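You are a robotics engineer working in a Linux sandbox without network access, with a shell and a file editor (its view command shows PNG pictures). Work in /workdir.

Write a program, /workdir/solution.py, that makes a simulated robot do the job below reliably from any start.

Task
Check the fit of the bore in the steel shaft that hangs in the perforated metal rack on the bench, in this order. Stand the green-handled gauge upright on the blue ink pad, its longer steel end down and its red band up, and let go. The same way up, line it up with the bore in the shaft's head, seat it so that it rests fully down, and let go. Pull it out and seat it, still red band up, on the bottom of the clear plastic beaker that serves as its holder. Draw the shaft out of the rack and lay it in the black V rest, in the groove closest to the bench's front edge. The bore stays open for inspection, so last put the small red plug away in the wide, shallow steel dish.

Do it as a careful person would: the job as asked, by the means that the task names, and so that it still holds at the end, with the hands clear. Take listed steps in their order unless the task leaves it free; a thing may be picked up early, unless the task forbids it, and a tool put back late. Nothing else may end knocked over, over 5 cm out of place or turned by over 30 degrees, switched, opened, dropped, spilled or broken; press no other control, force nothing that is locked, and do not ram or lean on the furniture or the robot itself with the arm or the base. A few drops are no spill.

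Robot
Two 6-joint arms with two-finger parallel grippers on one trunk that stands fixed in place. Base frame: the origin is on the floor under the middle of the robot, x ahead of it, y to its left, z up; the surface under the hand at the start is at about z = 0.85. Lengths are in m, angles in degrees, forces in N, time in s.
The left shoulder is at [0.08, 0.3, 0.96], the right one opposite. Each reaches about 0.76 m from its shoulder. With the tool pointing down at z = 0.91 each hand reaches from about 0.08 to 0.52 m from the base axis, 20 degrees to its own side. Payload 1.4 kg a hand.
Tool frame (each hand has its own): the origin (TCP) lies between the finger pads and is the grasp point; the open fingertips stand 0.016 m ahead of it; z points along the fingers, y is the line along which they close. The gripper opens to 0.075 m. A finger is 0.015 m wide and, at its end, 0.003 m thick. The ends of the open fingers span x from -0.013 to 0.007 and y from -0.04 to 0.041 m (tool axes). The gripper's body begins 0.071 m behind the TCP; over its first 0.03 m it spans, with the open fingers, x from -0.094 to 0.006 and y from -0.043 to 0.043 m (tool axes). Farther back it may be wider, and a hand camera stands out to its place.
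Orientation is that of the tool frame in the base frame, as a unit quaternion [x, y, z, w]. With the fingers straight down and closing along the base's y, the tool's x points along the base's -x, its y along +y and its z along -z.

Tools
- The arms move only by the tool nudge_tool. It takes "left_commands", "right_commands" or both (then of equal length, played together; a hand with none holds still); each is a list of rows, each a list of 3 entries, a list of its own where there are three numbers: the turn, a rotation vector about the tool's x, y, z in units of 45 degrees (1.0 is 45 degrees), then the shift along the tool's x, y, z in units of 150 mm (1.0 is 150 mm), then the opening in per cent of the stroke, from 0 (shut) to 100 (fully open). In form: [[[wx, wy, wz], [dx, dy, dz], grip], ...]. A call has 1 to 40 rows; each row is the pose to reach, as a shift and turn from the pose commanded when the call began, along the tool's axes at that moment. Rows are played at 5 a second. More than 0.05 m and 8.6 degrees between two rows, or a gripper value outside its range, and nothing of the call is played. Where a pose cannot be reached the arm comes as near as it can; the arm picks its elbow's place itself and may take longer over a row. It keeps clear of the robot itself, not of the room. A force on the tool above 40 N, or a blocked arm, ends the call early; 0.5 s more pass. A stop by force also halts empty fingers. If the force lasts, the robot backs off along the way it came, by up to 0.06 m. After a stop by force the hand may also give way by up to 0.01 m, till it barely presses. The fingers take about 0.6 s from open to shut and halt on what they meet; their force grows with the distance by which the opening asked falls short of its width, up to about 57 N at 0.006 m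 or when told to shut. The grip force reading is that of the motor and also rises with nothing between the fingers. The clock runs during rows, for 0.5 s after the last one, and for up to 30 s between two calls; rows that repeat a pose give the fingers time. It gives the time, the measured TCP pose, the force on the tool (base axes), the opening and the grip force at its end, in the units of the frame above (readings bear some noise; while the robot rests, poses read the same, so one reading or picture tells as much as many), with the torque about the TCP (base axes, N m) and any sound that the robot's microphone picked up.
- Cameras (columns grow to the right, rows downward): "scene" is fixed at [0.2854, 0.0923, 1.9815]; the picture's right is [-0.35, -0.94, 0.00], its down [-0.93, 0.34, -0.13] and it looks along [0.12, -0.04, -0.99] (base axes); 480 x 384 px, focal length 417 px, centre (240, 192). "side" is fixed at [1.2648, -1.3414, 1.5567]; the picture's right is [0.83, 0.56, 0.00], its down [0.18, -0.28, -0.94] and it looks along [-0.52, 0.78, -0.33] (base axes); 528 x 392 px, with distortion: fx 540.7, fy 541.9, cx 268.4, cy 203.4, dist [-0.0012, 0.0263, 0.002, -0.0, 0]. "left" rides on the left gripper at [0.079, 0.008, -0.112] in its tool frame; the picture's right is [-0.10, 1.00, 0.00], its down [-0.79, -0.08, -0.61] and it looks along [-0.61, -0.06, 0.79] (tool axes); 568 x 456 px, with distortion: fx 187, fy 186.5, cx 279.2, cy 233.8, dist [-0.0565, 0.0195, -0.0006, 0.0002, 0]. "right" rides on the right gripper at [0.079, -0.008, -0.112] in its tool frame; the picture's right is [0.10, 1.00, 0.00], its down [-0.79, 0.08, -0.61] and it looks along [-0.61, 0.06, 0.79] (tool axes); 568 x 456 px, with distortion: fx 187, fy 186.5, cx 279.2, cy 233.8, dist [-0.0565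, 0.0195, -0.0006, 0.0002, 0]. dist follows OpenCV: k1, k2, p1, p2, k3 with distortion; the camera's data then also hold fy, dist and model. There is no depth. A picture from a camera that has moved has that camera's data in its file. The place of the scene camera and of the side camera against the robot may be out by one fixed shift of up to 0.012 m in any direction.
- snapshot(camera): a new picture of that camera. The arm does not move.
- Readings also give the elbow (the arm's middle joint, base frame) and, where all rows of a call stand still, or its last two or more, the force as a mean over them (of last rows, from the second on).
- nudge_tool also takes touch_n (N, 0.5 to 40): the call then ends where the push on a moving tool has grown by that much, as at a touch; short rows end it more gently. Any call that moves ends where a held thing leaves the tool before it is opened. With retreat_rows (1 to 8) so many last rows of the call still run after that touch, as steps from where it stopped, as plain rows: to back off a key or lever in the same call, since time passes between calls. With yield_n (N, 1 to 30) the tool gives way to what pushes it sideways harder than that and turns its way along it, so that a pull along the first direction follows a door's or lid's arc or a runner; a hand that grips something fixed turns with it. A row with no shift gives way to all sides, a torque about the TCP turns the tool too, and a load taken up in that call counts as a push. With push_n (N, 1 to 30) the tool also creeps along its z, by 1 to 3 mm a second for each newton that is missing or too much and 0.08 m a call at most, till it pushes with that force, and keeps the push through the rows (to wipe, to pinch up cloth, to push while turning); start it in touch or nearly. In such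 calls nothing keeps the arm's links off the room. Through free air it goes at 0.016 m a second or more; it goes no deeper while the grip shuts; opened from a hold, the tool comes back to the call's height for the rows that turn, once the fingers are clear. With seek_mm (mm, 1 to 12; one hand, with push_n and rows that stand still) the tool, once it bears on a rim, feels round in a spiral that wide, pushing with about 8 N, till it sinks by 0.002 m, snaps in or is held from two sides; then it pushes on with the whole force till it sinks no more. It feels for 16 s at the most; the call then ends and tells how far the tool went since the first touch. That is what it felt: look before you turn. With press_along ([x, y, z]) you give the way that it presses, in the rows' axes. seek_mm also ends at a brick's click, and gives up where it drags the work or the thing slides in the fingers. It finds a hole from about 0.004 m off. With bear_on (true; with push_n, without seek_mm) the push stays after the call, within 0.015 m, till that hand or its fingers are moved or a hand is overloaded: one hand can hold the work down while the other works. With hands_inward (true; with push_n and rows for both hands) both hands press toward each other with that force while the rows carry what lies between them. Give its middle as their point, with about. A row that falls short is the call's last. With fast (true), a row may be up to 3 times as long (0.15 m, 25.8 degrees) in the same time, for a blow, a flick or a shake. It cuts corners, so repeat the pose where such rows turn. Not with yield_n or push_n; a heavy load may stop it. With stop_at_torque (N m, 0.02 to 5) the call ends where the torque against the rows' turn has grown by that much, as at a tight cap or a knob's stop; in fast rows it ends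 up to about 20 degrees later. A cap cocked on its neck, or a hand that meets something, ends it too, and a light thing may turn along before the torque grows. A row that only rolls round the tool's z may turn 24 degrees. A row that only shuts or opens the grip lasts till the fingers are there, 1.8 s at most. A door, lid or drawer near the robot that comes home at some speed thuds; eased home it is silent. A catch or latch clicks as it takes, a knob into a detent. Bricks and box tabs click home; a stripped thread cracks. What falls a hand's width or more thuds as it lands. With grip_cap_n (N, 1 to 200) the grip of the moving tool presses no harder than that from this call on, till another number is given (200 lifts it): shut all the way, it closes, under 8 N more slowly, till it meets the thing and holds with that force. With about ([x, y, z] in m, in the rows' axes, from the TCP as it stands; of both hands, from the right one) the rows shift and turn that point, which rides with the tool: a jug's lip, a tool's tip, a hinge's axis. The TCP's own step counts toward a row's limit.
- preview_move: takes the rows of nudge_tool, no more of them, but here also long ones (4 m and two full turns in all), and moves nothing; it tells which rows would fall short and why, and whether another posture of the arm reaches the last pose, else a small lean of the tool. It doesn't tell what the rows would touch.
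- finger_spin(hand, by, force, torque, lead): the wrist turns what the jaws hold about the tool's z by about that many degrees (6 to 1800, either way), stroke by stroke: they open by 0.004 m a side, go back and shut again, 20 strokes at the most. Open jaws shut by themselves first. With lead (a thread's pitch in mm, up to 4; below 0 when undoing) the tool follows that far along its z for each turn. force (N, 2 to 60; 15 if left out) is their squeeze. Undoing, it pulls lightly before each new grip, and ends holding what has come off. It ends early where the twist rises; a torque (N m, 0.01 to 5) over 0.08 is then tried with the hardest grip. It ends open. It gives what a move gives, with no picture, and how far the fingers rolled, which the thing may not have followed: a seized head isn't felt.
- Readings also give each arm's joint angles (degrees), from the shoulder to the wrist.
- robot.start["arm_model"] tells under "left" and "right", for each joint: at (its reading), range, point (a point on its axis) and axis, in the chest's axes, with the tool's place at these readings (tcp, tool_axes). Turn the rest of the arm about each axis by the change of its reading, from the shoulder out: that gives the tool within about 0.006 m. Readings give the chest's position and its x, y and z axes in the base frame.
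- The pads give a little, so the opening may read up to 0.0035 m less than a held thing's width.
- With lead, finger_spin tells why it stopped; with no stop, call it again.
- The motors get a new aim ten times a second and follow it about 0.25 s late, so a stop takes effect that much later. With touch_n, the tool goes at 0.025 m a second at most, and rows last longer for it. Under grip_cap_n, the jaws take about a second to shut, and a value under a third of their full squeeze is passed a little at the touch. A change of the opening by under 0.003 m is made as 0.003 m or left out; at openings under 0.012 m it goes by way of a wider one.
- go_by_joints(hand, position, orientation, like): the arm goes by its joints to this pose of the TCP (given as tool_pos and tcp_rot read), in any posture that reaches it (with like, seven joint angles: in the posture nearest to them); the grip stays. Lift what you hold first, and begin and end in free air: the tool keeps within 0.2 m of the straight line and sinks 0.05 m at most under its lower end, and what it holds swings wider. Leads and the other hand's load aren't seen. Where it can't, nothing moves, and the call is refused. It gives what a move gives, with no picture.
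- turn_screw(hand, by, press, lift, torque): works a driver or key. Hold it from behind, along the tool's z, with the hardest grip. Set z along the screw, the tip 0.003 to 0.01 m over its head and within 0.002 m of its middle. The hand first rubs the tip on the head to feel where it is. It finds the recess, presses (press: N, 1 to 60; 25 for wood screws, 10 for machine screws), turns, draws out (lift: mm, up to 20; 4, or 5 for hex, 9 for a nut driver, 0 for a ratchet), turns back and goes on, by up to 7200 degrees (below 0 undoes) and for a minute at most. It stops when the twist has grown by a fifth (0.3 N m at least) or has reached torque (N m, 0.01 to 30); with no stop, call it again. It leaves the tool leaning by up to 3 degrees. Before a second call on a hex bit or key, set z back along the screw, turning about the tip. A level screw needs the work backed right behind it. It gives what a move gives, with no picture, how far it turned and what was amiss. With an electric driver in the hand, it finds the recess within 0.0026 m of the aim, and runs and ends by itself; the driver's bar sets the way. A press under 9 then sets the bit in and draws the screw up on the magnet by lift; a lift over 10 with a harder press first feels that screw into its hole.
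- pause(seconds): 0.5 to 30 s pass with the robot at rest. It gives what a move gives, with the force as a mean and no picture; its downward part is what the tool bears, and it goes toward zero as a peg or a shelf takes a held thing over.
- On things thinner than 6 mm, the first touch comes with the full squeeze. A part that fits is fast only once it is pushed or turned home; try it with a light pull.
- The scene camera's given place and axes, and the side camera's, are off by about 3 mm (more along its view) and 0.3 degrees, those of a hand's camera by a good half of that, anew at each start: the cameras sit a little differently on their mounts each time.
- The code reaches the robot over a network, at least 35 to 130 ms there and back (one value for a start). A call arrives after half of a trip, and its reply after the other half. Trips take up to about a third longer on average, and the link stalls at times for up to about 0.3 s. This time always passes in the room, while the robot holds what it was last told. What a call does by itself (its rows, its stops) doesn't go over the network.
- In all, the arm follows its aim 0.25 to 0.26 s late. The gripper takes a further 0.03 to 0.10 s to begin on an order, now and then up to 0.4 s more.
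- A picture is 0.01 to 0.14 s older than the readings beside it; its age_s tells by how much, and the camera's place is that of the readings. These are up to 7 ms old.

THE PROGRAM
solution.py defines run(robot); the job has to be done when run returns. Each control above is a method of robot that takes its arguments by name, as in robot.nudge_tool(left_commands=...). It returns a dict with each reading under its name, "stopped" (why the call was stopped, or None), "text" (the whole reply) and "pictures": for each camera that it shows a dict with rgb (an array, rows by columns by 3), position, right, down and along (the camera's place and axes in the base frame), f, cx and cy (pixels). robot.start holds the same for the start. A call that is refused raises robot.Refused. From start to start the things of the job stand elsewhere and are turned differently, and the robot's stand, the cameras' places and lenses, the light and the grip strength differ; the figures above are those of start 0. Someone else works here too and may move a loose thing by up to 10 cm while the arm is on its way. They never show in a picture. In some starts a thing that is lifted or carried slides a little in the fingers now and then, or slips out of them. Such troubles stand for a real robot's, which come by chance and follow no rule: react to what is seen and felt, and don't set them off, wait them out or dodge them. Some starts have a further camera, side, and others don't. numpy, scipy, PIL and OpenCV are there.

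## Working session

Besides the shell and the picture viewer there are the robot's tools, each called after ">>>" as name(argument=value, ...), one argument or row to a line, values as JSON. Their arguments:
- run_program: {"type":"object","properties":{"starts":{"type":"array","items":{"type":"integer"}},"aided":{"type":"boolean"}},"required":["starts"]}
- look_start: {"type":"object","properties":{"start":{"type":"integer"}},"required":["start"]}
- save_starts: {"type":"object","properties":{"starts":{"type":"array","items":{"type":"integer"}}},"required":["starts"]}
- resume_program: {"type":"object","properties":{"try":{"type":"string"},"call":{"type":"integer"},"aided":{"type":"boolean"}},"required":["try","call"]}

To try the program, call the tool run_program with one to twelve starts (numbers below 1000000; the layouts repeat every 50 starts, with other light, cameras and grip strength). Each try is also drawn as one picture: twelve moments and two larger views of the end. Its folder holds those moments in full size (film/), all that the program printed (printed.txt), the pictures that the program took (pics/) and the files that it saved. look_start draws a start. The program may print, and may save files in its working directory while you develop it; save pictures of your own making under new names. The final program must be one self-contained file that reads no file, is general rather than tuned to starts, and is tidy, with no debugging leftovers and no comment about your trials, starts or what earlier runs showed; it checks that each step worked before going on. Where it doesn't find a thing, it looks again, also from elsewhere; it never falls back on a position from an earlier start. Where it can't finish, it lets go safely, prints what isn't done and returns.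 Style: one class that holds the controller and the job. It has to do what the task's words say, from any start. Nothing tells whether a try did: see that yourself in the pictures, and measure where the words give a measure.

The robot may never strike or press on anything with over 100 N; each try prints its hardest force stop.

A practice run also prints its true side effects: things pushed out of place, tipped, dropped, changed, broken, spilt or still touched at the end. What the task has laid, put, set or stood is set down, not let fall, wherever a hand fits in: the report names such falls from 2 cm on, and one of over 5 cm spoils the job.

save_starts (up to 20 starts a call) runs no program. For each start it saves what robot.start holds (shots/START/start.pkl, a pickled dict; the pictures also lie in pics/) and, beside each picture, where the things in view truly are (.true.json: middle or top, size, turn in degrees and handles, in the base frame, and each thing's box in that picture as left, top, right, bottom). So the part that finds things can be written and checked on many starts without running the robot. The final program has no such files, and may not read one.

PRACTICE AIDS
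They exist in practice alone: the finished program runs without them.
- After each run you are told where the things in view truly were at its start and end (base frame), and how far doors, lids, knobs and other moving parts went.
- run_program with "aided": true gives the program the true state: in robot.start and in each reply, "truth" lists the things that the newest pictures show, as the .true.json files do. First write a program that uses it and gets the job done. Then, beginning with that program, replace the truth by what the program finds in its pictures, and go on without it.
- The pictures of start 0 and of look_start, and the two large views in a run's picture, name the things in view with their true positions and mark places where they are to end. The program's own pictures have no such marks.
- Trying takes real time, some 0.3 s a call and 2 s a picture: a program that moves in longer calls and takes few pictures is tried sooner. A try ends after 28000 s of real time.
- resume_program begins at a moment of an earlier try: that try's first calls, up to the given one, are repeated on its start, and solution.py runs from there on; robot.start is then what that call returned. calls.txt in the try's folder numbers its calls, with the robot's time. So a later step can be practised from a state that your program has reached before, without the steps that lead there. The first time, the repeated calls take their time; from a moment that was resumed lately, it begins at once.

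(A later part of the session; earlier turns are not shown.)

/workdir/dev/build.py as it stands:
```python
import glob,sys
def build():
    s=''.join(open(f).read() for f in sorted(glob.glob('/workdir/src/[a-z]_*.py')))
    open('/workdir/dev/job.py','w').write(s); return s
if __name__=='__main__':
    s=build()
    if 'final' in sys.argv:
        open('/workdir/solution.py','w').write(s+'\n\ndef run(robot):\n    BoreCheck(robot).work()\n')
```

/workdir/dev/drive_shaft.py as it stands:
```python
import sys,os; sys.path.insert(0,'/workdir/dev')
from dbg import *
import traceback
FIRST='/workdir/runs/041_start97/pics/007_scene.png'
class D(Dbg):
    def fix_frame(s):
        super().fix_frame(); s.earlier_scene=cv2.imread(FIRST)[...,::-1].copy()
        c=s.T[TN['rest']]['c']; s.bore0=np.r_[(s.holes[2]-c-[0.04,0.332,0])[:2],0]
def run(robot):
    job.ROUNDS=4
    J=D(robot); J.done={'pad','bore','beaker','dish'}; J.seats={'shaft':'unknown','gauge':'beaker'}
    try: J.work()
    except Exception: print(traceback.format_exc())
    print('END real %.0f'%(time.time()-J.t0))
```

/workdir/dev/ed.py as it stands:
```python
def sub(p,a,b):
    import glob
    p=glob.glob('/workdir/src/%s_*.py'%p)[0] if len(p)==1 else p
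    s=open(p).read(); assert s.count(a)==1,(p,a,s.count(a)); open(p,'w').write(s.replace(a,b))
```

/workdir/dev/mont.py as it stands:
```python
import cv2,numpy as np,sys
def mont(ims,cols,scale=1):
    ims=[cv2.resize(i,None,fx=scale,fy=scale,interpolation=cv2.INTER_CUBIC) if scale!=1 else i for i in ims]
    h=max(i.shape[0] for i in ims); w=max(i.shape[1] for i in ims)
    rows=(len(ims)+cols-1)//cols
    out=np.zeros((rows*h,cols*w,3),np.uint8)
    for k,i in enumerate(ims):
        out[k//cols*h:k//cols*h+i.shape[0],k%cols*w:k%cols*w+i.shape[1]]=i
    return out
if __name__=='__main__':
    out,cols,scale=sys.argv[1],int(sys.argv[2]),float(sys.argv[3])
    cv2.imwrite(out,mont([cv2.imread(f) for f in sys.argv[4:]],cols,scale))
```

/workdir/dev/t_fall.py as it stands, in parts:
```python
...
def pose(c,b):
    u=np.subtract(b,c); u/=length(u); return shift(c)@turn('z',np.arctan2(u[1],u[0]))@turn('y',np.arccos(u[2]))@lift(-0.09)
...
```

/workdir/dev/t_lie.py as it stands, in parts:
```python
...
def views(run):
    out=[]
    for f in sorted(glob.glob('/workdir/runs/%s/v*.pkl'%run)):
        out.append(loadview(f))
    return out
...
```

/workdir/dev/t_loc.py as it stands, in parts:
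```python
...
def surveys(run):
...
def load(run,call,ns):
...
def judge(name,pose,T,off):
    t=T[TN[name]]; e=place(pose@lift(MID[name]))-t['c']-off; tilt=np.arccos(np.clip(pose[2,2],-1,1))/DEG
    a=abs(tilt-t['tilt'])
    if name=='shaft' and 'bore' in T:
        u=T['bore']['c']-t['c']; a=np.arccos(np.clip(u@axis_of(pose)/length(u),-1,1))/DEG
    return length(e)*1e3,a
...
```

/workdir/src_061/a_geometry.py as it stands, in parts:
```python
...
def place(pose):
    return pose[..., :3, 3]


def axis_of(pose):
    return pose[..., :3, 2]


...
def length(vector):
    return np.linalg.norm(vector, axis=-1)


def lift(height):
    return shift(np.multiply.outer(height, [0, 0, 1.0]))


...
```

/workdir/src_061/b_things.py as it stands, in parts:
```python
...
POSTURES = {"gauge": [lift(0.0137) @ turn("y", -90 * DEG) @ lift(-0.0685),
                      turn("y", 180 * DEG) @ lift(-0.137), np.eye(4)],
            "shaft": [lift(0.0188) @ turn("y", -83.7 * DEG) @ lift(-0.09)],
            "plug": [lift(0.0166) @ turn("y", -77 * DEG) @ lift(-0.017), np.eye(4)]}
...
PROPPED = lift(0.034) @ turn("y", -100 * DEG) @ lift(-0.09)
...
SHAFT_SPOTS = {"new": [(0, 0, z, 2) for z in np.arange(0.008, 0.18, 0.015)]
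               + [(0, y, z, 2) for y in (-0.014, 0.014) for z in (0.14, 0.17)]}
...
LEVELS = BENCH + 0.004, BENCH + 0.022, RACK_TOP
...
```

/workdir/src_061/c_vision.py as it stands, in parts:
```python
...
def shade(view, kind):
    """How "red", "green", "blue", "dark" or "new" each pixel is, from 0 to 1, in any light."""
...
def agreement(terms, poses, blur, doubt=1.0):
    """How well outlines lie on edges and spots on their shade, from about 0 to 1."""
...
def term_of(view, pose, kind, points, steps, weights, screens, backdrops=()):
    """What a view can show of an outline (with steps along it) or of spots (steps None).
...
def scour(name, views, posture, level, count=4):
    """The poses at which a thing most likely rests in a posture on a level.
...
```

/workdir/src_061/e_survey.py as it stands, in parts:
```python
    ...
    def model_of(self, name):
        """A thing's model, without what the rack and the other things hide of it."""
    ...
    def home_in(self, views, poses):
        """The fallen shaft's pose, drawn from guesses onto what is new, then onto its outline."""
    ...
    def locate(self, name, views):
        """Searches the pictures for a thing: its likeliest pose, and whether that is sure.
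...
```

View /workdir/runs/061_start123/film.png

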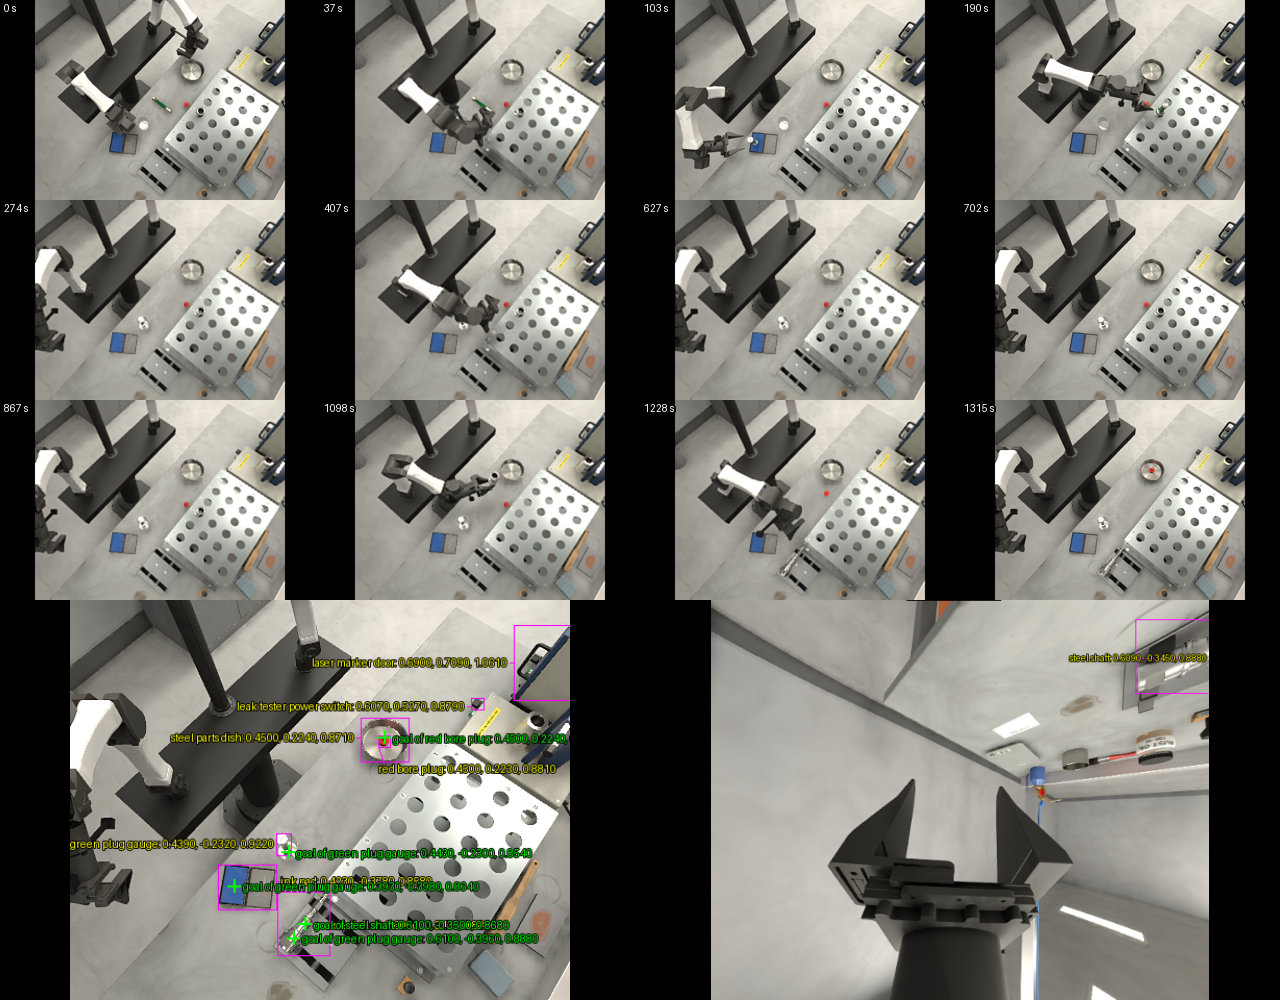

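```bash
cd /workdir/dev; cat > cmap.py <<'EOF'
import sys,glob,os
d='/workdir/runs/'+sys.argv[1]
C=[l.split() for l in open(d+'/calls.txt') if l.strip()]
F=sorted(f for f in glob.glob(d+'/pics/*.png') if not os.path.basename(f).startswith('000'))
P=dict(zip([int(c[0]) for c in C if c[3]=='snapshot'],F))
a,b=map(int,sys.argv[2:4])
print(' '.join('%s@%s:%s'%(c[0],c[1].split('.')[0],os.path.basename(P[int(c[0])])[:5] if int(c[0]) in P else c[3][0]) for c in C if a<=int(c[0])<=b))
EOF
python cmap.py 061_start123 135 215; python mont.py ../v/a.png 4 0.55 ../runs/061_start124/pics/065_right.png ../runs/061_start127/pics/071_right.png $(ls ../runs/061_start122/pics/*_[lr]*.png | awk -F/ '$NF>"182" && $NF<"330"' | head -10)
```

```text
135@256:n 136@257:n 137@258:g 138@258:g 139@259:g 140@260:g 141@261:g 142@262:g 143@263:g 144@264:g 145@264:g 146@266:n 147@268:n 148@274:n 149@274:175_s 150@278:n 151@279:n 152@279:178_l 153@283:n 154@284:n 155@284:181_l 156@288:n 157@289:n 158@289:185_l 159@294:n 160@294:n 161@294:188_l 162@300:n 163@305:n 164@306:n 165@306:193_r 166@310:n 167@310:n 168@310:196_r 169@315:n 170@315:n 171@316:199_r 172@321:n 173@358:n 174@359:n 175@359:205_l 176@366:n 177@381:g 178@382:g 179@382:210_s 180@386:n 181@387:n 182@387:213_l 183@391:n 184@392:n 185@392:216_l 186@396:n 187@397:n 188@397:219_l 189@402:n 190@407:n 191@407:n 192@407:224_r 193@411:n 194@412:n 195@412:227_r 196@416:n 197@417:n 198@417:230_r 199@423:n 200@458:n 201@458:n 202@458:235_r 203@463:n 204@475:g 205@476:g 206@476:239_s 207@481:n 208@481:n 209@481:242_l 210@485:n 211@486:n 212@486:245_l 213@491:n 214@491:n 215@491:248_l
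```

View /workdir/v/a.png

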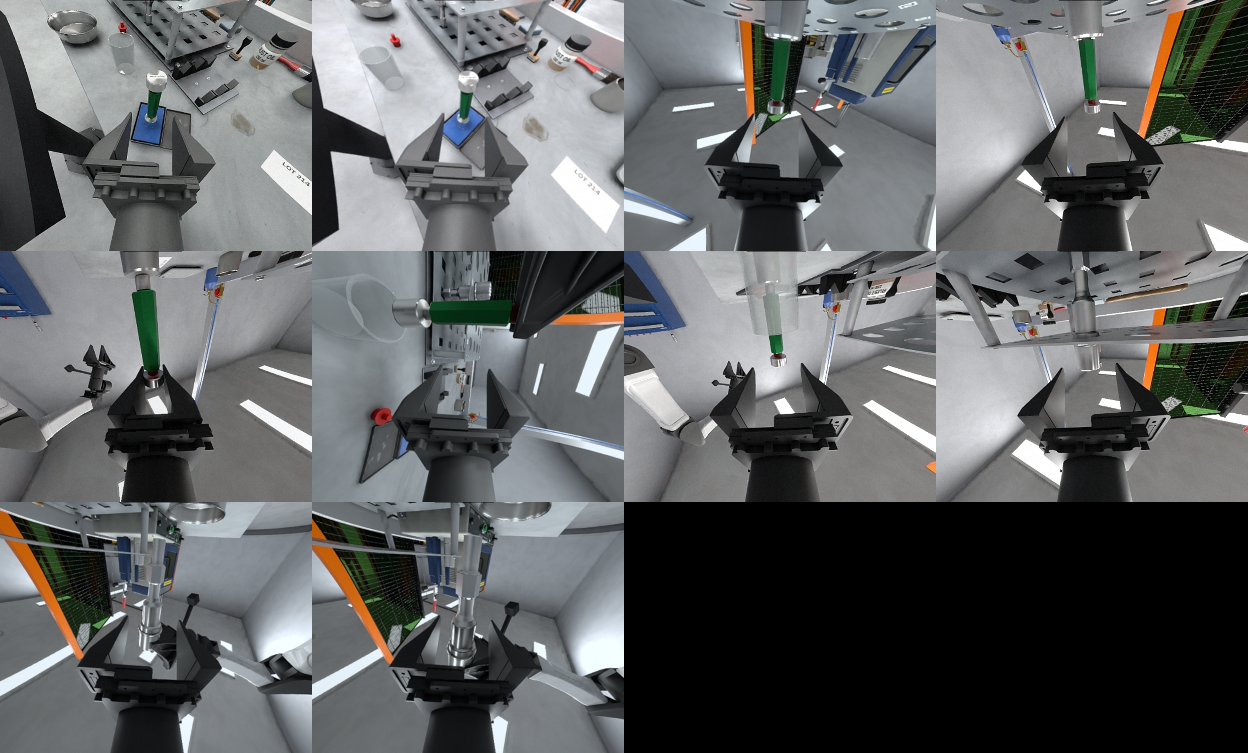

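```bash
cd /workdir/dev; python cmap.py 061_start123 120 136; echo; sed -n 1,200p dbg.py | cut -c1-220 | head -90
```

```text
120@226:g 121@227:g 122@228:g 123@229:g 124@230:g 125@231:n 126@233:n 127@234:n 128@236:n 129@236:153_l 130@236:154_s 131@244:n 132@244:156_s 133@253:n 134@253:158_l 135@256:n 136@257:n

import sys,time,pickle
sys.path.insert(0,'/workdir/dev')
import job
from job import *
from cam import truth
np.set_printoptions(precision=4,suppress=True,linewidth=200)
def mm(v): return (np.asarray(v)*1e3).round(1)
def dg(v): return (np.asarray(v)/DEG).round(2)
class Dbg(BoreCheck):
    def __init__(s,robot,log=True):
        if log: sys.stdout=open('log.txt','w',buffering=1)
        s.n=0; s.T={}; s.t0=time.time(); s.ncall=0; s.data=[]; s.verbose=True
        if 'truth' in robot.start: s.T.update(truth(robot.start['truth']))
        super().__init__(robot)
    def call(s,control,commands,**k):
        t=time.time(); s.ncall+=1
        try: o=super().call(control,commands,**k)
        except (Setback,s.robot.Refused) as e:
            if not isinstance(e,Setback): s.ncall-=1
            print('   #%d !!'%s.ncall,control,e); raise
        if o.get('truth'): s.T.update(truth(o['truth']))
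        if s.verbose:
            s.data.append((s.ncall,control,{h:(solve_joints(inverse(a.foot)@a.command),s.read_joints(h),s.readings[h+'_ft_force'],s.readings[h+'_ft_torque'],a.aim,a.weight,a.load and a.load.name,place(a.centre)) for h,a 
            if s.ncall%10==0: pickle.dump(s.data,open('data.pkl','wb'))
        if control!='snapshot' and s.verbose:
            for h in HANDS:
                if h+'_commands' in k or k.get('hand')==h:
                    a=s.arms[h]; q=s.read_joints(h)
                    print('   #%d t%.1f %s n%d'%(s.ncall,o['time'],h[0],len(k.get(h+'_commands',[]))),'at',mm(place(s.tool(h))),'miss',mm(place(links(q)[-1])-place(links(a.aim)[-1])),'dq',dg(q-a.aim).round(1),'gap %.1f w
        return o
    def held(s,h):
        l=s.arms[h].load; t=l and s.T.get(TN[l.name])
        return '' if not t else 'T%s/%s'%(mm(t['c']+s.bore0).astype(int),t.get('tilt'))
    def mark(s,what,args):
        d={k:v for k,v in vars(s).items() if k not in('robot','readings','data','troubles')}
        pickle.dump((d,what,args),open('s%03d_%s.pkl'%(s.ncall,what),'wb'))
    def restore(s,run,n,what):
        import glob
        d,what,args=pickle.load(open(glob.glob('/workdir/runs/%s/s%03d_%s.pkl'%(run,n,what))[0],'rb')); vars(s).update(d); return args
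    def look(s,camera):
        v=super().look(camera); s.keep(v); return v
    def keep(s,v):
        v.n=s.n; d=dict(vars(v)); d['fields']={}; d['T']=dict(s.T); d['holes']=s.holes; d['things']=pickle.loads(pickle.dumps(s.things)); d['read']={k:x for k,x in s.readings.items() if k not in('pictures','truth','text'
        d['tools']={h:s.tool(h) for h in HANDS}; d['loads']={h:s.arms[h].load for h in HANDS}
        pickle.dump(d,open('v%03d_%s.pkl'%(s.n,v.camera),'wb')); print('   #%d look'%s.ncall,s.n,v.camera); s.n+=1
    def sight(s,v):
        p0=v.pose; ok=super().sight(v); e=s.arms[v.camera].error
        d=untwist(inverse(p0)@v.pose); r=untwist(inverse(s.camera_pose(v,e))@v.pose)
        print('   sight',ok,'change',dg(d[:3]),mm(d[3:]),'resid',dg(r[:3]),mm(r[3:]),'err',dg(e[:6]),mm(e[6:9]),dg(e[9:12]),mm(e[12:]))
        if ok:
            f='v%03d_%s.pkl'%(v.n,v.camera); x=pickle.load(open(f,'rb')); x['pose0']=x['pose']; x['pose']=v.pose; pickle.dump(x,open(f,'wb'))
        return ok
    def rel(s,name):
        t=s.T.get(TN[name]); 
        if t is None or 'bore0' not in vars(s): return ''
        p=s.things[name]; c=place(p@lift(MID.get(name,0))); e=c-t['c']-s.bore0
        if name in('pad','beaker','dish','rest'): e[2]=0
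        return 'err %s tilt %.1f true %s'%(mm(e),np.arccos(np.clip(p[2,2],-1,1))/DEG,t.get('tilt'))
    def track(s,name,views,spread,pivot=None,least=0):
        p0=s.things[name]; ok=super().track(name,views,spread,pivot,least)
        if least and not ok: print('   no better %.2f'%LAST[1]); return ok
        d=untwist(inverse(p0)@s.things[name]); p=s.things[name]
        print(' track',name,[v.n for v in views],bool(ok),'q %.2f'%LAST[1],'moved',mm(place(p)-place(p0)),dg(d[:2]),s.rel(name))
        pickle.dump((name,[v.n for v in views],p0,LAST[0],dict(s.things)),open('t%03d_%s.pkl'%(views[-1].n if views else 999,name),'wb')); return ok
    def locate(s,name,views):
        if 'bore0' not in vars(s) and 'bore' in s.T: s.bore0=np.r_[(s.holes[2]-s.T['bore']['c'])[:2],0]
        t=time.time(); QS.clear(); p,ok=super().locate(name,views); old=dict(s.things)
        if p is not None: s.things[name]=p; print(' locate',name,ok,mm(place(p)).round(),s.rel(name),s.seat_of(name),'q',np.sort(QS)[::-1][:4].round(2),'n',len(QS),'%.0fs'%(time.time()-t))
        s.things=old; return p,ok
    def plan(s,name,target):
        t=time.time(); c,P=super().plan(name,target); print('PLAN',name,target[0].kind if target else '-','c%.1f'%c,' | '.join(desc(s,x) for x in P if x) if P else None,'%.1fs'%(time.time()-t)); return c,P
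for m in ['bring','grasp','take','hand_over','line_up','set_down','draw_out','look_closer','recover','survey','make_room']:
    def wrap(m):
        def f(s,*a,**k):
            if m in('bring','take','hand_over','line_up','set_down','recover'): s.mark(m,a)
            print('  >',m,*[x for x in a if isinstance(x,(str,dict))]); return getattr(BoreCheck,m)(s,*a,**k)
        return f
    setattr(Dbg,m,wrap(m))
TN={'gauge':'green plug gauge','plug':'red bore plug','pad':'ink pad_top','beaker':'plastic beaker','dish':'steel parts dish','rest':'black V rest front groove_top','shaft':'steel shaft'}
MID={'gauge':0.0685,'shaft':0.09,'plug':0.017}
QS=[]; LAST=[None,0]; _fit=job.fit
def _lfit(*a,**k):
    r=_fit(*a,**k); LAST[:]=r; QS.append(r[1]); return r
job.fit=_lfit
def desc(J,st):
    p=st.site.path[0]@st.hold; q=J.joints_for(st.hand,p); pitch=np.arcsin(-p[2,2])
    return '%s:%s g%3.0f l%4.0f p%3.0f q5%4.0f q6%4.0f'%(st.hand[0],st.site.kind,1e3*st.hold[2,3],st.lean/DEG,pitch/DEG,q[4]/DEG,q[5]/DEG)
def loadview(f): return Record(**pickle.load(open(f,'rb')))
```

```bash
cd /workdir/dev; sed "s#041_start97/pics/007#061_start123/pics/156#; s/job.ROUNDS=4/job.ROUNDS=2/" drive_shaft.py > ../solution.py; cat ../solution.py | head -8
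```

```text
import sys,os; sys.path.insert(0,'/workdir/dev')
from dbg import *
import traceback
FIRST='/workdir/runs/061_start123/pics/156_scene.png'
class D(Dbg):
    def fix_frame(s):
        super().fix_frame(); s.earlier_scene=cv2.imread(FIRST)[...,::-1].copy()
        c=s.T[TN['rest']]['c']; s.bore0=np.r_[(s.holes[2]-c-[0.04,0.332,0])[:2],0]
```

>>> resume_program(
  try="061_start123",
  call=148,
  aided=true,
)

```text
start 123: the program ran to its end; ended at 576 s after 188 calls; force stops 0; side effects: none; picture: runs/062_start123/film.png
truly, at the start (base frame, m): green plug gauge middle [0.447, -0.07, 0.863], turned -90.0 degrees; ink pad top [0.393, -0.398, 0.864], turned -56.0 degrees; shaft bore at A4 top [0.65, -0.018, 0.999], turned -90.0 degrees; beaker top [0.443, -0.23, 0.854], turned 14.0 degrees; steel shaft middle [0.65, -0.018, 0.948], turned -16.0 degrees; black V rest front groove top [0.61, -0.35, 0.868], turned -90.0 degrees; red bore plug middle [0.558, 0.023, 0.867], turned -70.0 degrees; steel parts dish middle [0.45, 0.224, 0.871], turned -175.0 degrees; ink pad middle [0.423, -0.378, 0.858], turned -56.0 degrees; plastic beaker middle [0.443, -0.23, 0.893], turned 14.0 degrees; left bench drawer middle [0.483, 0.42, 0.74], slid to 0.0 (shut 0.0, open 0.34); right bench drawer middle [0.483, -0.479, 0.74], slid to 0.0 (shut 0.0, open 0.34); leak tester start button middle [0.61, 0.478, 0.886], slid to -0.0 (shut 0.0, open 0.004); leak tester power switch middle [0.607, 0.527, 0.879], turned to 0.0 degrees (shut 0.0, open 90.0)
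truly, at the end (base frame, m): green plug gauge middle [0.443, -0.232, 0.922], turned 91.0 degrees; ink pad top [0.393, -0.398, 0.864], turned -56.0 degrees; shaft bore at A4 top [0.61, -0.398, 0.888], turned 180.0 degrees; beaker top [0.443, -0.23, 0.854], turned 14.0 degrees; steel shaft middle [0.609, -0.347, 0.888], turned -179.0 degrees; black V rest front groove top [0.61, -0.35, 0.868], turned -90.0 degrees; red bore plug middle [0.558, 0.023, 0.867], turned -70.0 degrees; steel parts dish middle [0.45, 0.224, 0.871], turned -175.0 degrees; ink pad middle [0.423, -0.378, 0.858], turned -56.0 degrees; leak tester power switch middle [0.607, 0.527, 0.879], turned to 0.0 degrees (shut 0.0, open 90.0); laser marker door middle [0.69, 0.709, 1.061], turned to 0.0 degrees (shut 0.0, open 115.0)
truly, parts that move: left bench drawer slides from 0 (shut) to 340 (open) mm: 0 at the start, 0 to 0 on the way, 0 at the end; right bench drawer slides from 0 (shut) to 340 (open) mm: 0 at the start, 0 to 0 on the way, 0 at the end; leak tester start button slides from 0 (shut) to 4 (open) mm: -0 at the start, -0 to -0 on the way, -0 at the end; leak tester power switch turns from 0 (shut) to 90 (open) degrees: 0 at the start, 0 to 0 on the way, 0 at the end; laser marker door turns from 0 (shut) to 115 (open) degrees: 0 at the start, 0 to 0 on the way, 0 at the end; clamp wedge bolt slides from 0 (shut) to 72 (open) mm: 0 at the start, 0 to 0 on the way, 0 at the end; red sealing clamp turns from 0 (shut) to 100 (open) degrees: 100 at the start, 100 to 100 on the way, 100 at the end
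```

```bash
cd /workdir/dev; cp final_061.py ../solution.py; grep -n -i "setback\|> take\|> set_down\|> line_up\|> hand_over\|> give_up\|> survey\|plan\|locate\|Not \|closer\| track shaft" ../runs/062_start123/log.txt | grep -v "File\|raise" | cut -c1-200 | head -24; cat t_fallen.py
```

```text
10:  > survey
39: locate pad True [ 386. -397.  850.] err [-1.8 -3.5  0. ] tilt 0.0 true None bench q [0.57 0.57 0.55 0.24] n 4 1s
40: locate beaker False [ 731. -426.  850.] err [ 293.3 -200.6    0. ] tilt 0.0 true 0 bench q [0.23 0.19 0.18 0.  ] n 4 1s
41: locate dish True [446. 230. 850.] err [1.1 1.8 0. ] tilt 0.0 true 0 bench q [0.5  0.5  0.48 0.4 ] n 4 2s
42: locate rest True [ 607. -346.  850.] err [1.6 0.2 0. ] tilt 0.0 true None bench q [0.52 0.42 0.41 0.37] n 4 1s
43: locate shaft True [646. -13. 858.] err [ 1.8 -0.4  0. ] tilt 0.0 true 0 rack q [0.83 0.8  0.79 0.78] n 77 28s
44: locate gauge False [ 435. -228.  853.] err [ 1.  -0.7 -0.2] tilt 0.4 true 0 bench q [0.39 0.28 0.2  0.16] n 33 11s
45: locate plug True [554.  26. 850.] err [ 1.4 -0.8  0. ] tilt 0.0 true 0 bench q [0.68 0.61 0.31 0.18] n 4 1s
46:  > look_closer beaker
52:  > look_closer gauge
59:Setback: the beaker isn't seen.
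63:  > survey
95: locate pad True [ 386. -397.  850.] err [-2.  -3.3  0. ] tilt 0.0 true None bench q [0.57] n 1 0s
96: locate beaker True [ 439. -227.  850.] err [ 0.9 -1.3  0. ] tilt 0.0 true 0 bench q [0.38 0.21 0.19 0.18] n 5 2s
97: locate dish True [446. 230. 850.] err [1.5 1.5 0. ] tilt 0.0 true 0 bench q [0.52] n 1 0s
98: locate rest True [ 603. -345.  850.] err [-1.7  0.3  0. ] tilt 0.0 true None bench q [0.52] n 1 0s
99: locate shaft True [646. -12. 858.] err [1.6 1.  0. ] tilt 0.0 true 0 rack q [0.34] n 1 1s
100: locate gauge True [ 433. -228.  853.] err [-0.5 -0.4 -0.2] tilt 0.4 true 0 beaker q [0.49] n 1 0s
101: locate plug True [553.  27. 850.] err [ 0.  -0.4  0. ] tilt 0.0 true 0 bench q [0.7] n 1 0s
103:PLAN gauge beaker c1.6 r:beaker g129 l  50 p 50 q5  -0 q6   0 | r:beaker g129 l  50 p 50 q5   3 q6   4 1.1s
104:  > take gauge
119:PLAN gauge beaker c0.4 r:beaker g128 l  50 p 50 q5   3 q6   3 0.6s
120:  > line_up gauge
128:  > set_down gauge
from t_loc import *
from t_plan import world
for run,k,holes,things,V,T,off in pickle.load(open('/workdir/v/fallen.pkl','rb')):
    J=world(0); J.holes=holes; J.things=things; J.seats={'shaft':'unknown'}
    QS.clear(); t=time.time(); p,sure=J.locate('shaft',V); J.things['shaft']=p
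    print(run,k,sure,np.round(judge('shaft',p,T,off)),J.seat_of('shaft'),np.round(QS[-9:],2),'%.0fs'%(time.time()-t),flush=True)
```

```bash
cd /workdir/dev; export OMP_NUM_THREADS=1; cat > t_123.py <<'EOF'
from t_loc import *
run='062_start123'
for call,ns in surveys(run):
    J,V,T,off=load(run,call,ns); J.seats['shaft']='unknown'
    V[0].earlier=cv2.imread('/workdir/runs/061_start123/pics/156_scene.png')[...,::-1].copy()
    for n in ('pad','dish','rest'):
        if n not in J.things: J.things[n]=J.locate(n,V)[0]
    QS.clear(); t=time.time(); p,sure=J.locate('shaft',V)
    print(run,call,sure,mm(place(p)),axis_of(p),np.round(judge('shaft',p,T,off)),np.round(QS[:4],2),np.round(QS[-9:],2),'%.0fs'%(time.time()-t),flush=True)
    cv2.imwrite('/workdir/v/a.png',cv2.resize((shade(V[0],'new')*255*V[0].free).astype(np.uint8),None,fx=2,fy=2))
EOF
python t_123.py; cd ../runs/061_start123/pics; python ../../../dev/mont.py /workdir/v/b.png 3 0.7 205_l*.png 235_r*.png $(ls *_[lr]*.png | awk '$0>"260" && $0<"275"' | tail -1)
```

```text
062_start123 6 True [645.8 -13.1 858. ] [-0.  0.  1.] [2. 0.] [0.12 0.31 0.   0.21] [0.22 0.24 0.22 0.21 0.22 0.23 0.14 0.11 0.03] 26s
062_start123 38 False [587.  196.4 872.8] [ 0.138  -0.9876 -0.0742] [152.  94.] [ 0.34  0.1   0.34 -0.05] [0.43 0.45 0.44 0.44 0.44 0.42 0.43 0.4  0.34] 38s
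```

View /workdir/v/b.png

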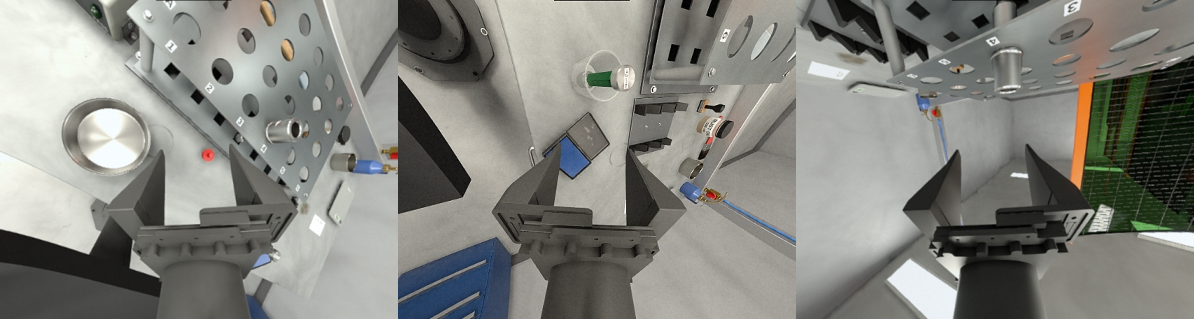

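```bash
cd /workdir/dev; export OMP_NUM_THREADS=1; cat > t_nov.py <<'EOF'
from t_loc import *
from t_plan import world
def nov(V,p):
    sp=np.array(SHAFT_SPOTS['new'])[:,:3]
    return agreement([term_of(V[0],p,'new',sp,None,2,[])],p[None],1,4.0)[0]
out=[]
for run,k,holes,things,V,T,off in pickle.load(open('/workdir/v/fallen.pkl','rb')):
    if not hasattr(V[0],'earlier'): V[0].earlier=V[0].first
    t=T[TN['shaft']]; u=T['bore']['c']-t['c']; u/=length(u); c=t['c']+off
    a=np.cross(u,[0,0,1]); a/=length(a); p=np.eye(4); p[:3,:3]=np.c_[np.cross(a,u),a,u]; p[:3,3]=c-0.09*u
    print(run,k,'true nov %.2f'%nov(V,p),mm(c),u.round(2)); out.append((run,k,holes,things,V,T,off))
pickle.dump(out,open('/workdir/v/fallen.pkl','wb'))
run='062_start123'
for call,ns in surveys(run):
    J,V,T,off=load(run,call,ns); V[0].earlier=cv2.imread('/workdir/runs/061_start123/pics/156_scene.png')[...,::-1].copy()
    for post,l,n in [(POSTURES['shaft'][0],l,6) for l in LEVELS]+[(PROPPED,LEVELS[0],8)]:
        print(np.round([nov(V,p) for p in scour('shaft',V,post,l,n)],2))
EOF
python t_nov.py
```

```text
059_start159 0 true nov 0.59 [ 717.5 -263.2  896. ] [-0.82 -0.53 -0.22]
059_start159 1 true nov 0.59 [ 717.5 -263.2  896. ] [-0.82 -0.53 -0.22]
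059_start159 2 true nov 0.59 [ 717.5 -263.2  896. ] [-0.82 -0.53 -0.22]
057_start120 0 true nov 0.71 [ 605.  -260.2  889. ] [ 0.   -1.    0.04]
048_start97 0 true nov 0.78 [ 759.5 -268.2  888. ] [ 0.02 -1.    0.  ]
048_start97 1 true nov 0.78 [ 759.5 -268.2  888. ] [ 0.02 -1.    0.  ]
046_start90 0 true nov 0.69 [ 661.5 -261.7  895. ] [ 0.32 -0.93 -0.2 ]
046_start90 1 true nov 0.69 [ 661.5 -261.7  895. ] [ 0.32 -0.93 -0.2 ]
046_start90 2 true nov 0.69 [ 661.5 -261.7  895. ] [ 0.32 -0.93 -0.2 ]
045_start90 0 true nov 0.69 [ 661.5 -261.7  895. ] [ 0.32 -0.93 -0.2 ]
045_start90 1 true nov 0.69 [ 661.5 -261.7  895. ] [ 0.32 -0.93 -0.2 ]
[0.31 0.32 0.32 0.34 0.32 0.34]
[0.34 0.3  0.32 0.29 0.35 0.33]
[0.   0.16 0.16 0.25 0.11 0.27]
[0.34 0.32 0.34 0.29 0.29 0.31 0.12 0.32]
[0.34 0.31 0.31 0.34 0.31 0.34]
[0.35 0.33 0.36 0.35 0.29 0.31]
[0.   0.15 0.27 0.28 0.31 0.12]
[0.34 0.32 0.32 0.29 0.35 0.32 0.33 0.32]
```

View /workdir/v/a.png

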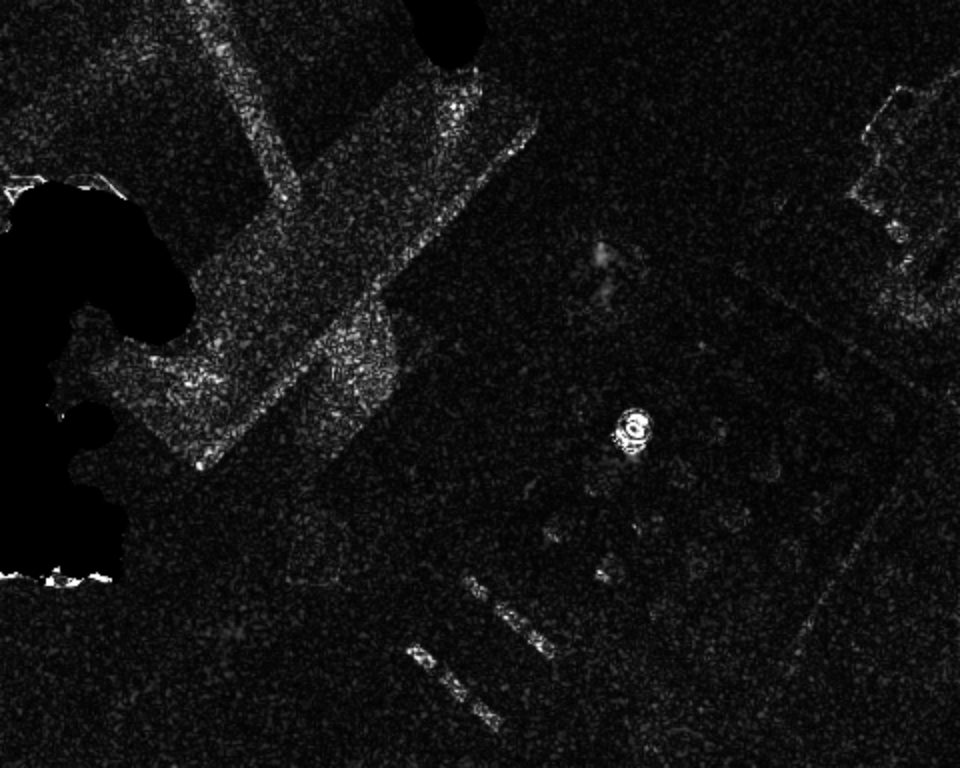

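```bash
cd /workdir/dev; export OMP_NUM_THREADS=1; cat > e1.py <<'EOF'
from ed import sub
sub('e','''            along = lift(np.arange(-4, 5) * 0.005)
            yield self.home_in(views, fallen) @ along, (3, 3, 3, 3, 3, 3), False
''','''            pose = self.home_in(views, fallen)
            if agreement([new_spots(views[0], pose, 2)], pose[None], 1, 4.0)[0] > NEWNESS:
                yield pose @ lift(np.arange(-4, 5) * 0.005), (3, 3, 3, 3, 3, 3), False
''')
sub('e','''        outline, spots = self.model_of("shaft"), np.array(SHAFT_SPOTS["new"])[:, :3]

        def model(view, pose):
            terms = outline(view, pose)
            if view.camera == "scene":
                terms.append(term_of(view, pose, "new", spots, None, weight, []))
            return terms
''','''        outline = self.model_of("shaft")

        def model(view, pose):
            terms = outline(view, pose)
            return terms + [new_spots(view, pose, weight)] if view.camera == "scene" else terms
''')
sub('c','''def rest_lines(eye):''','''def new_spots(view, pose, weight):
    """The spots at which a fallen shaft makes the fixed camera's picture look new."""
    return term_of(view, pose, "new", np.array(SHAFT_SPOTS["new"])[:, :3], None, weight, [])


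def rest_lines(eye):''')
sub('b','''# Rounds of the search for a fallen shaft: how many poses go on, and what changed spots count.
HOMING_ROUNDS = (10, 16), (8, 16), (6, 12), (5, 8), (4, 8), (3, 4), (2, 4), (1, 4)
''','''# Rounds of the search for a fallen shaft: how many poses go on, and what new spots count; and
# how new its place has to look in the end.
HOMING_ROUNDS = (10, 16), (8, 16), (6, 12), (5, 8), (4, 8), (3, 4), (2, 4), (1, 4)
NEWNESS = 0.42
''')
EOF
python e1.py; python build.py; python t_123.py; timeout 480 python t_fallen.py
```

```text
062_start123 6 True [645.8 -13.1 858. ] [-0.  0.  1.] [2. 0.] [0.12 0.31 0.   0.21] [0.2  0.17 0.13 0.8  0.2  0.16 0.11 0.19 0.16] 24s
062_start123 38 True [645.6 -11.7 858. ] [-0.  0.  1.] [2. 0.] [ 0.34  0.1   0.34 -0.05] [0.28 0.31 0.3  0.15 0.32 0.31 0.32 0.31 0.32] 34s
059_start159 0 False [1. 1.] bench [0.35 0.36 0.38 0.38 0.38 0.38 0.36 0.32 0.3 ] 33s
059_start159 1 False [1. 1.] bench [0.26 0.28 0.28 0.28 0.28 0.28 0.28 0.22 0.2 ] 30s
059_start159 2 False [3. 5.] bench [0.14 0.31 0.34 0.34 0.34 0.31 0.32 0.32 0.21] 32s
057_start120 0 True [4. 1.] rest [0.11 0.3  0.31 0.33 0.32 0.31 0.29 0.17 0.17] 29s
048_start97 0 False [3. 1.] bench [0.23 0.27 0.26 0.26 0.25 0.25 0.22 0.22 0.2 ] 37s
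048_start97 1 False [13.  8.] bench [0.21 0.21 0.23 0.25 0.25 0.25 0.24 0.23 0.22] 30s
046_start90 0 False [2. 1.] bench [0.19 0.24 0.31 0.31 0.31 0.31 0.31 0.24 0.18] 33s
046_start90 1 False [3. 1.] bench [0.16 0.21 0.27 0.27 0.27 0.23 0.22 0.22 0.18] 32s
046_start90 2 False [1. 1.] bench [0.18 0.22 0.31 0.31 0.31 0.31 0.31 0.22 0.18] 33s
045_start90 0 False [2. 1.] bench [0.2  0.3  0.31 0.31 0.31 0.31 0.31 0.25 0.19] 31s
045_start90 1 False [2. 1.] bench [0.21 0.21 0.24 0.25 0.28 0.27 0.24 0.19 0.2 ] 40s
```

View /workdir/runs/061_start132/film.png

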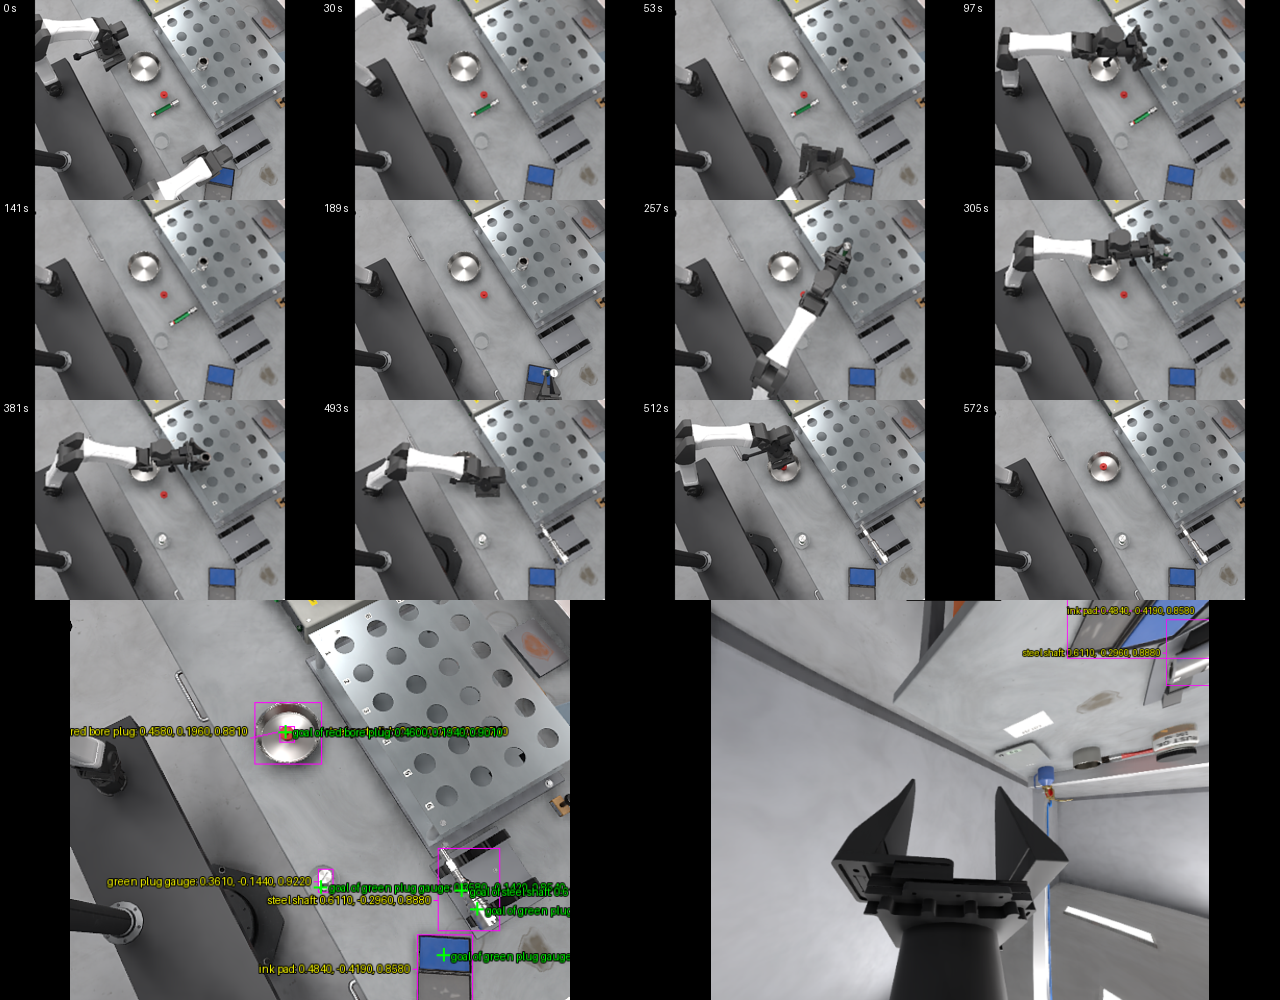

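```bash
cd /workdir/dev; python cmap.py 061_start132 55 90; echo; python cmap.py 061_start122 28 100
```

```text
55@124:071_r 56@129:n 57@130:n 58@130:075_r 59@134:n 60@135:n 61@135:079_r 62@141:n 63@169:n 64@170:n 65@170:085_r 66@172:n 67@174:n 68@175:n 69@176:g 70@177:g 71@178:n 72@188:n 73@188:095_r 74@188:096_s 75@190:n 76@191:g 77@192:g 78@193:n 79@195:n 80@197:n 81@199:n 82@199:105_r 83@200:106_s 84@209:n 85@209:108_r 86@211:n 87@213:n 88@215:n 89@216:g 90@216:g

28@51:n 29@51:036_r 30@58:n 31@78:n 32@79:n 33@79:042_r 34@82:n 35@83:n 36@85:n 37@86:n 38@87:g 39@88:g 40@89:n 41@92:n 42@93:g 43@94:g 44@95:n 45@97:n 46@102:n 47@102:059_s 48@106:n 49@107:n 50@107:062_l 51@111:n 52@112:n 53@112:066_l 54@116:n 55@117:n 56@117:069_l 57@122:n 58@123:n 59@123:073_l 60@128:n 61@132:n 62@133:n 63@133:078_r 64@137:n 65@138:n 66@138:081_r 67@142:n 68@143:n 69@143:085_r 70@148:n 71@148:n 72@148:088_r 73@154:n 74@182:n 75@183:n 76@184:n 77@184:095_r 78@186:n 79@187:n 80@189:n 81@190:n 82@191:g 83@192:g 84@193:n 85@202:n 86@203:n 87@203:107_r 88@203:108_s 89@204:n 90@205:g 91@206:g 92@208:n 93@209:n 94@211:n 95@213:n 96@213:116_r 97@214:117_s 98@223:n 99@223:119_r 100@225:n
```

```bash
cd /workdir/runs; python ../dev/mont.py /workdir/v/a.png 3 0.75 061_start132/pics/{095_right,096_scene,105_right}.png 061_start122/pics/{107_right,108_scene,116_right}.png; ls 061_start132/pics 061_start122/pics | grep "scene.png" | tr '\n' ' '
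```

```text
000_scene.png 007_scene.png 008_scene.png 059_scene.png 108_scene.png 117_scene.png 183_scene.png 220_scene.png 238_scene.png 240_scene.png 347_scene.png 395_scene.png 422_scene.png 435_scene.png 444_scene.png 475_scene.png 485_scene.png 489_scene.png 000_scene.png 007_scene.png 008_scene.png 047_scene.png 096_scene.png 106_scene.png 164_scene.png 192_scene.png 213_scene.png 215_scene.png 301_scene.png 311_scene.png 329_scene.png 339_scene.png 343_scene.png 
```

View /workdir/v/a.png

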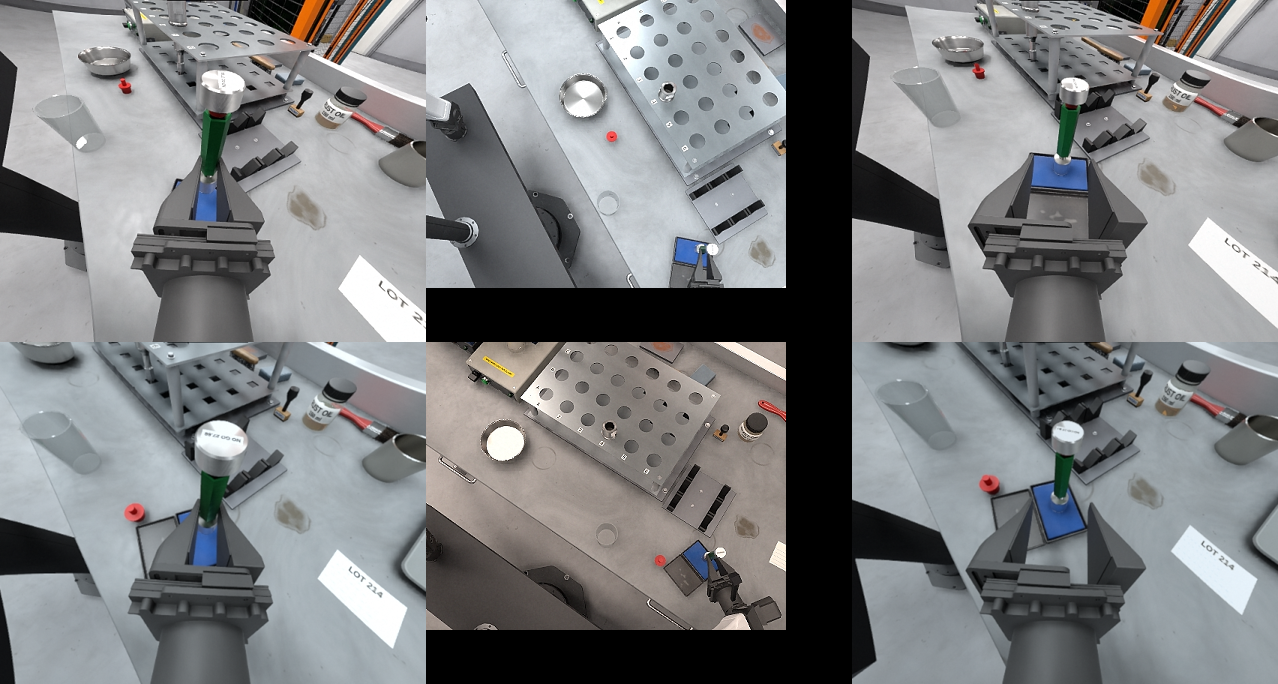

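```bash
cd /workdir/runs; python - <<'EOF'
import cv2,numpy as np,sys
sys.path.insert(0,'/workdir/dev')
from mont import mont
A=[cv2.imread('061_start132/pics/%s_scene.png'%n)[284:384,310:430] for n in ('008','047','096','106','164')]
B=[cv2.imread('061_start122/pics/%s_scene.png'%n)[245:345,300:420] for n in ('008','059','108','117','183')]
cv2.imwrite('/workdir/v/a.png',mont(A+B,5,2.1))
EOF
```

```text
(no output)
```

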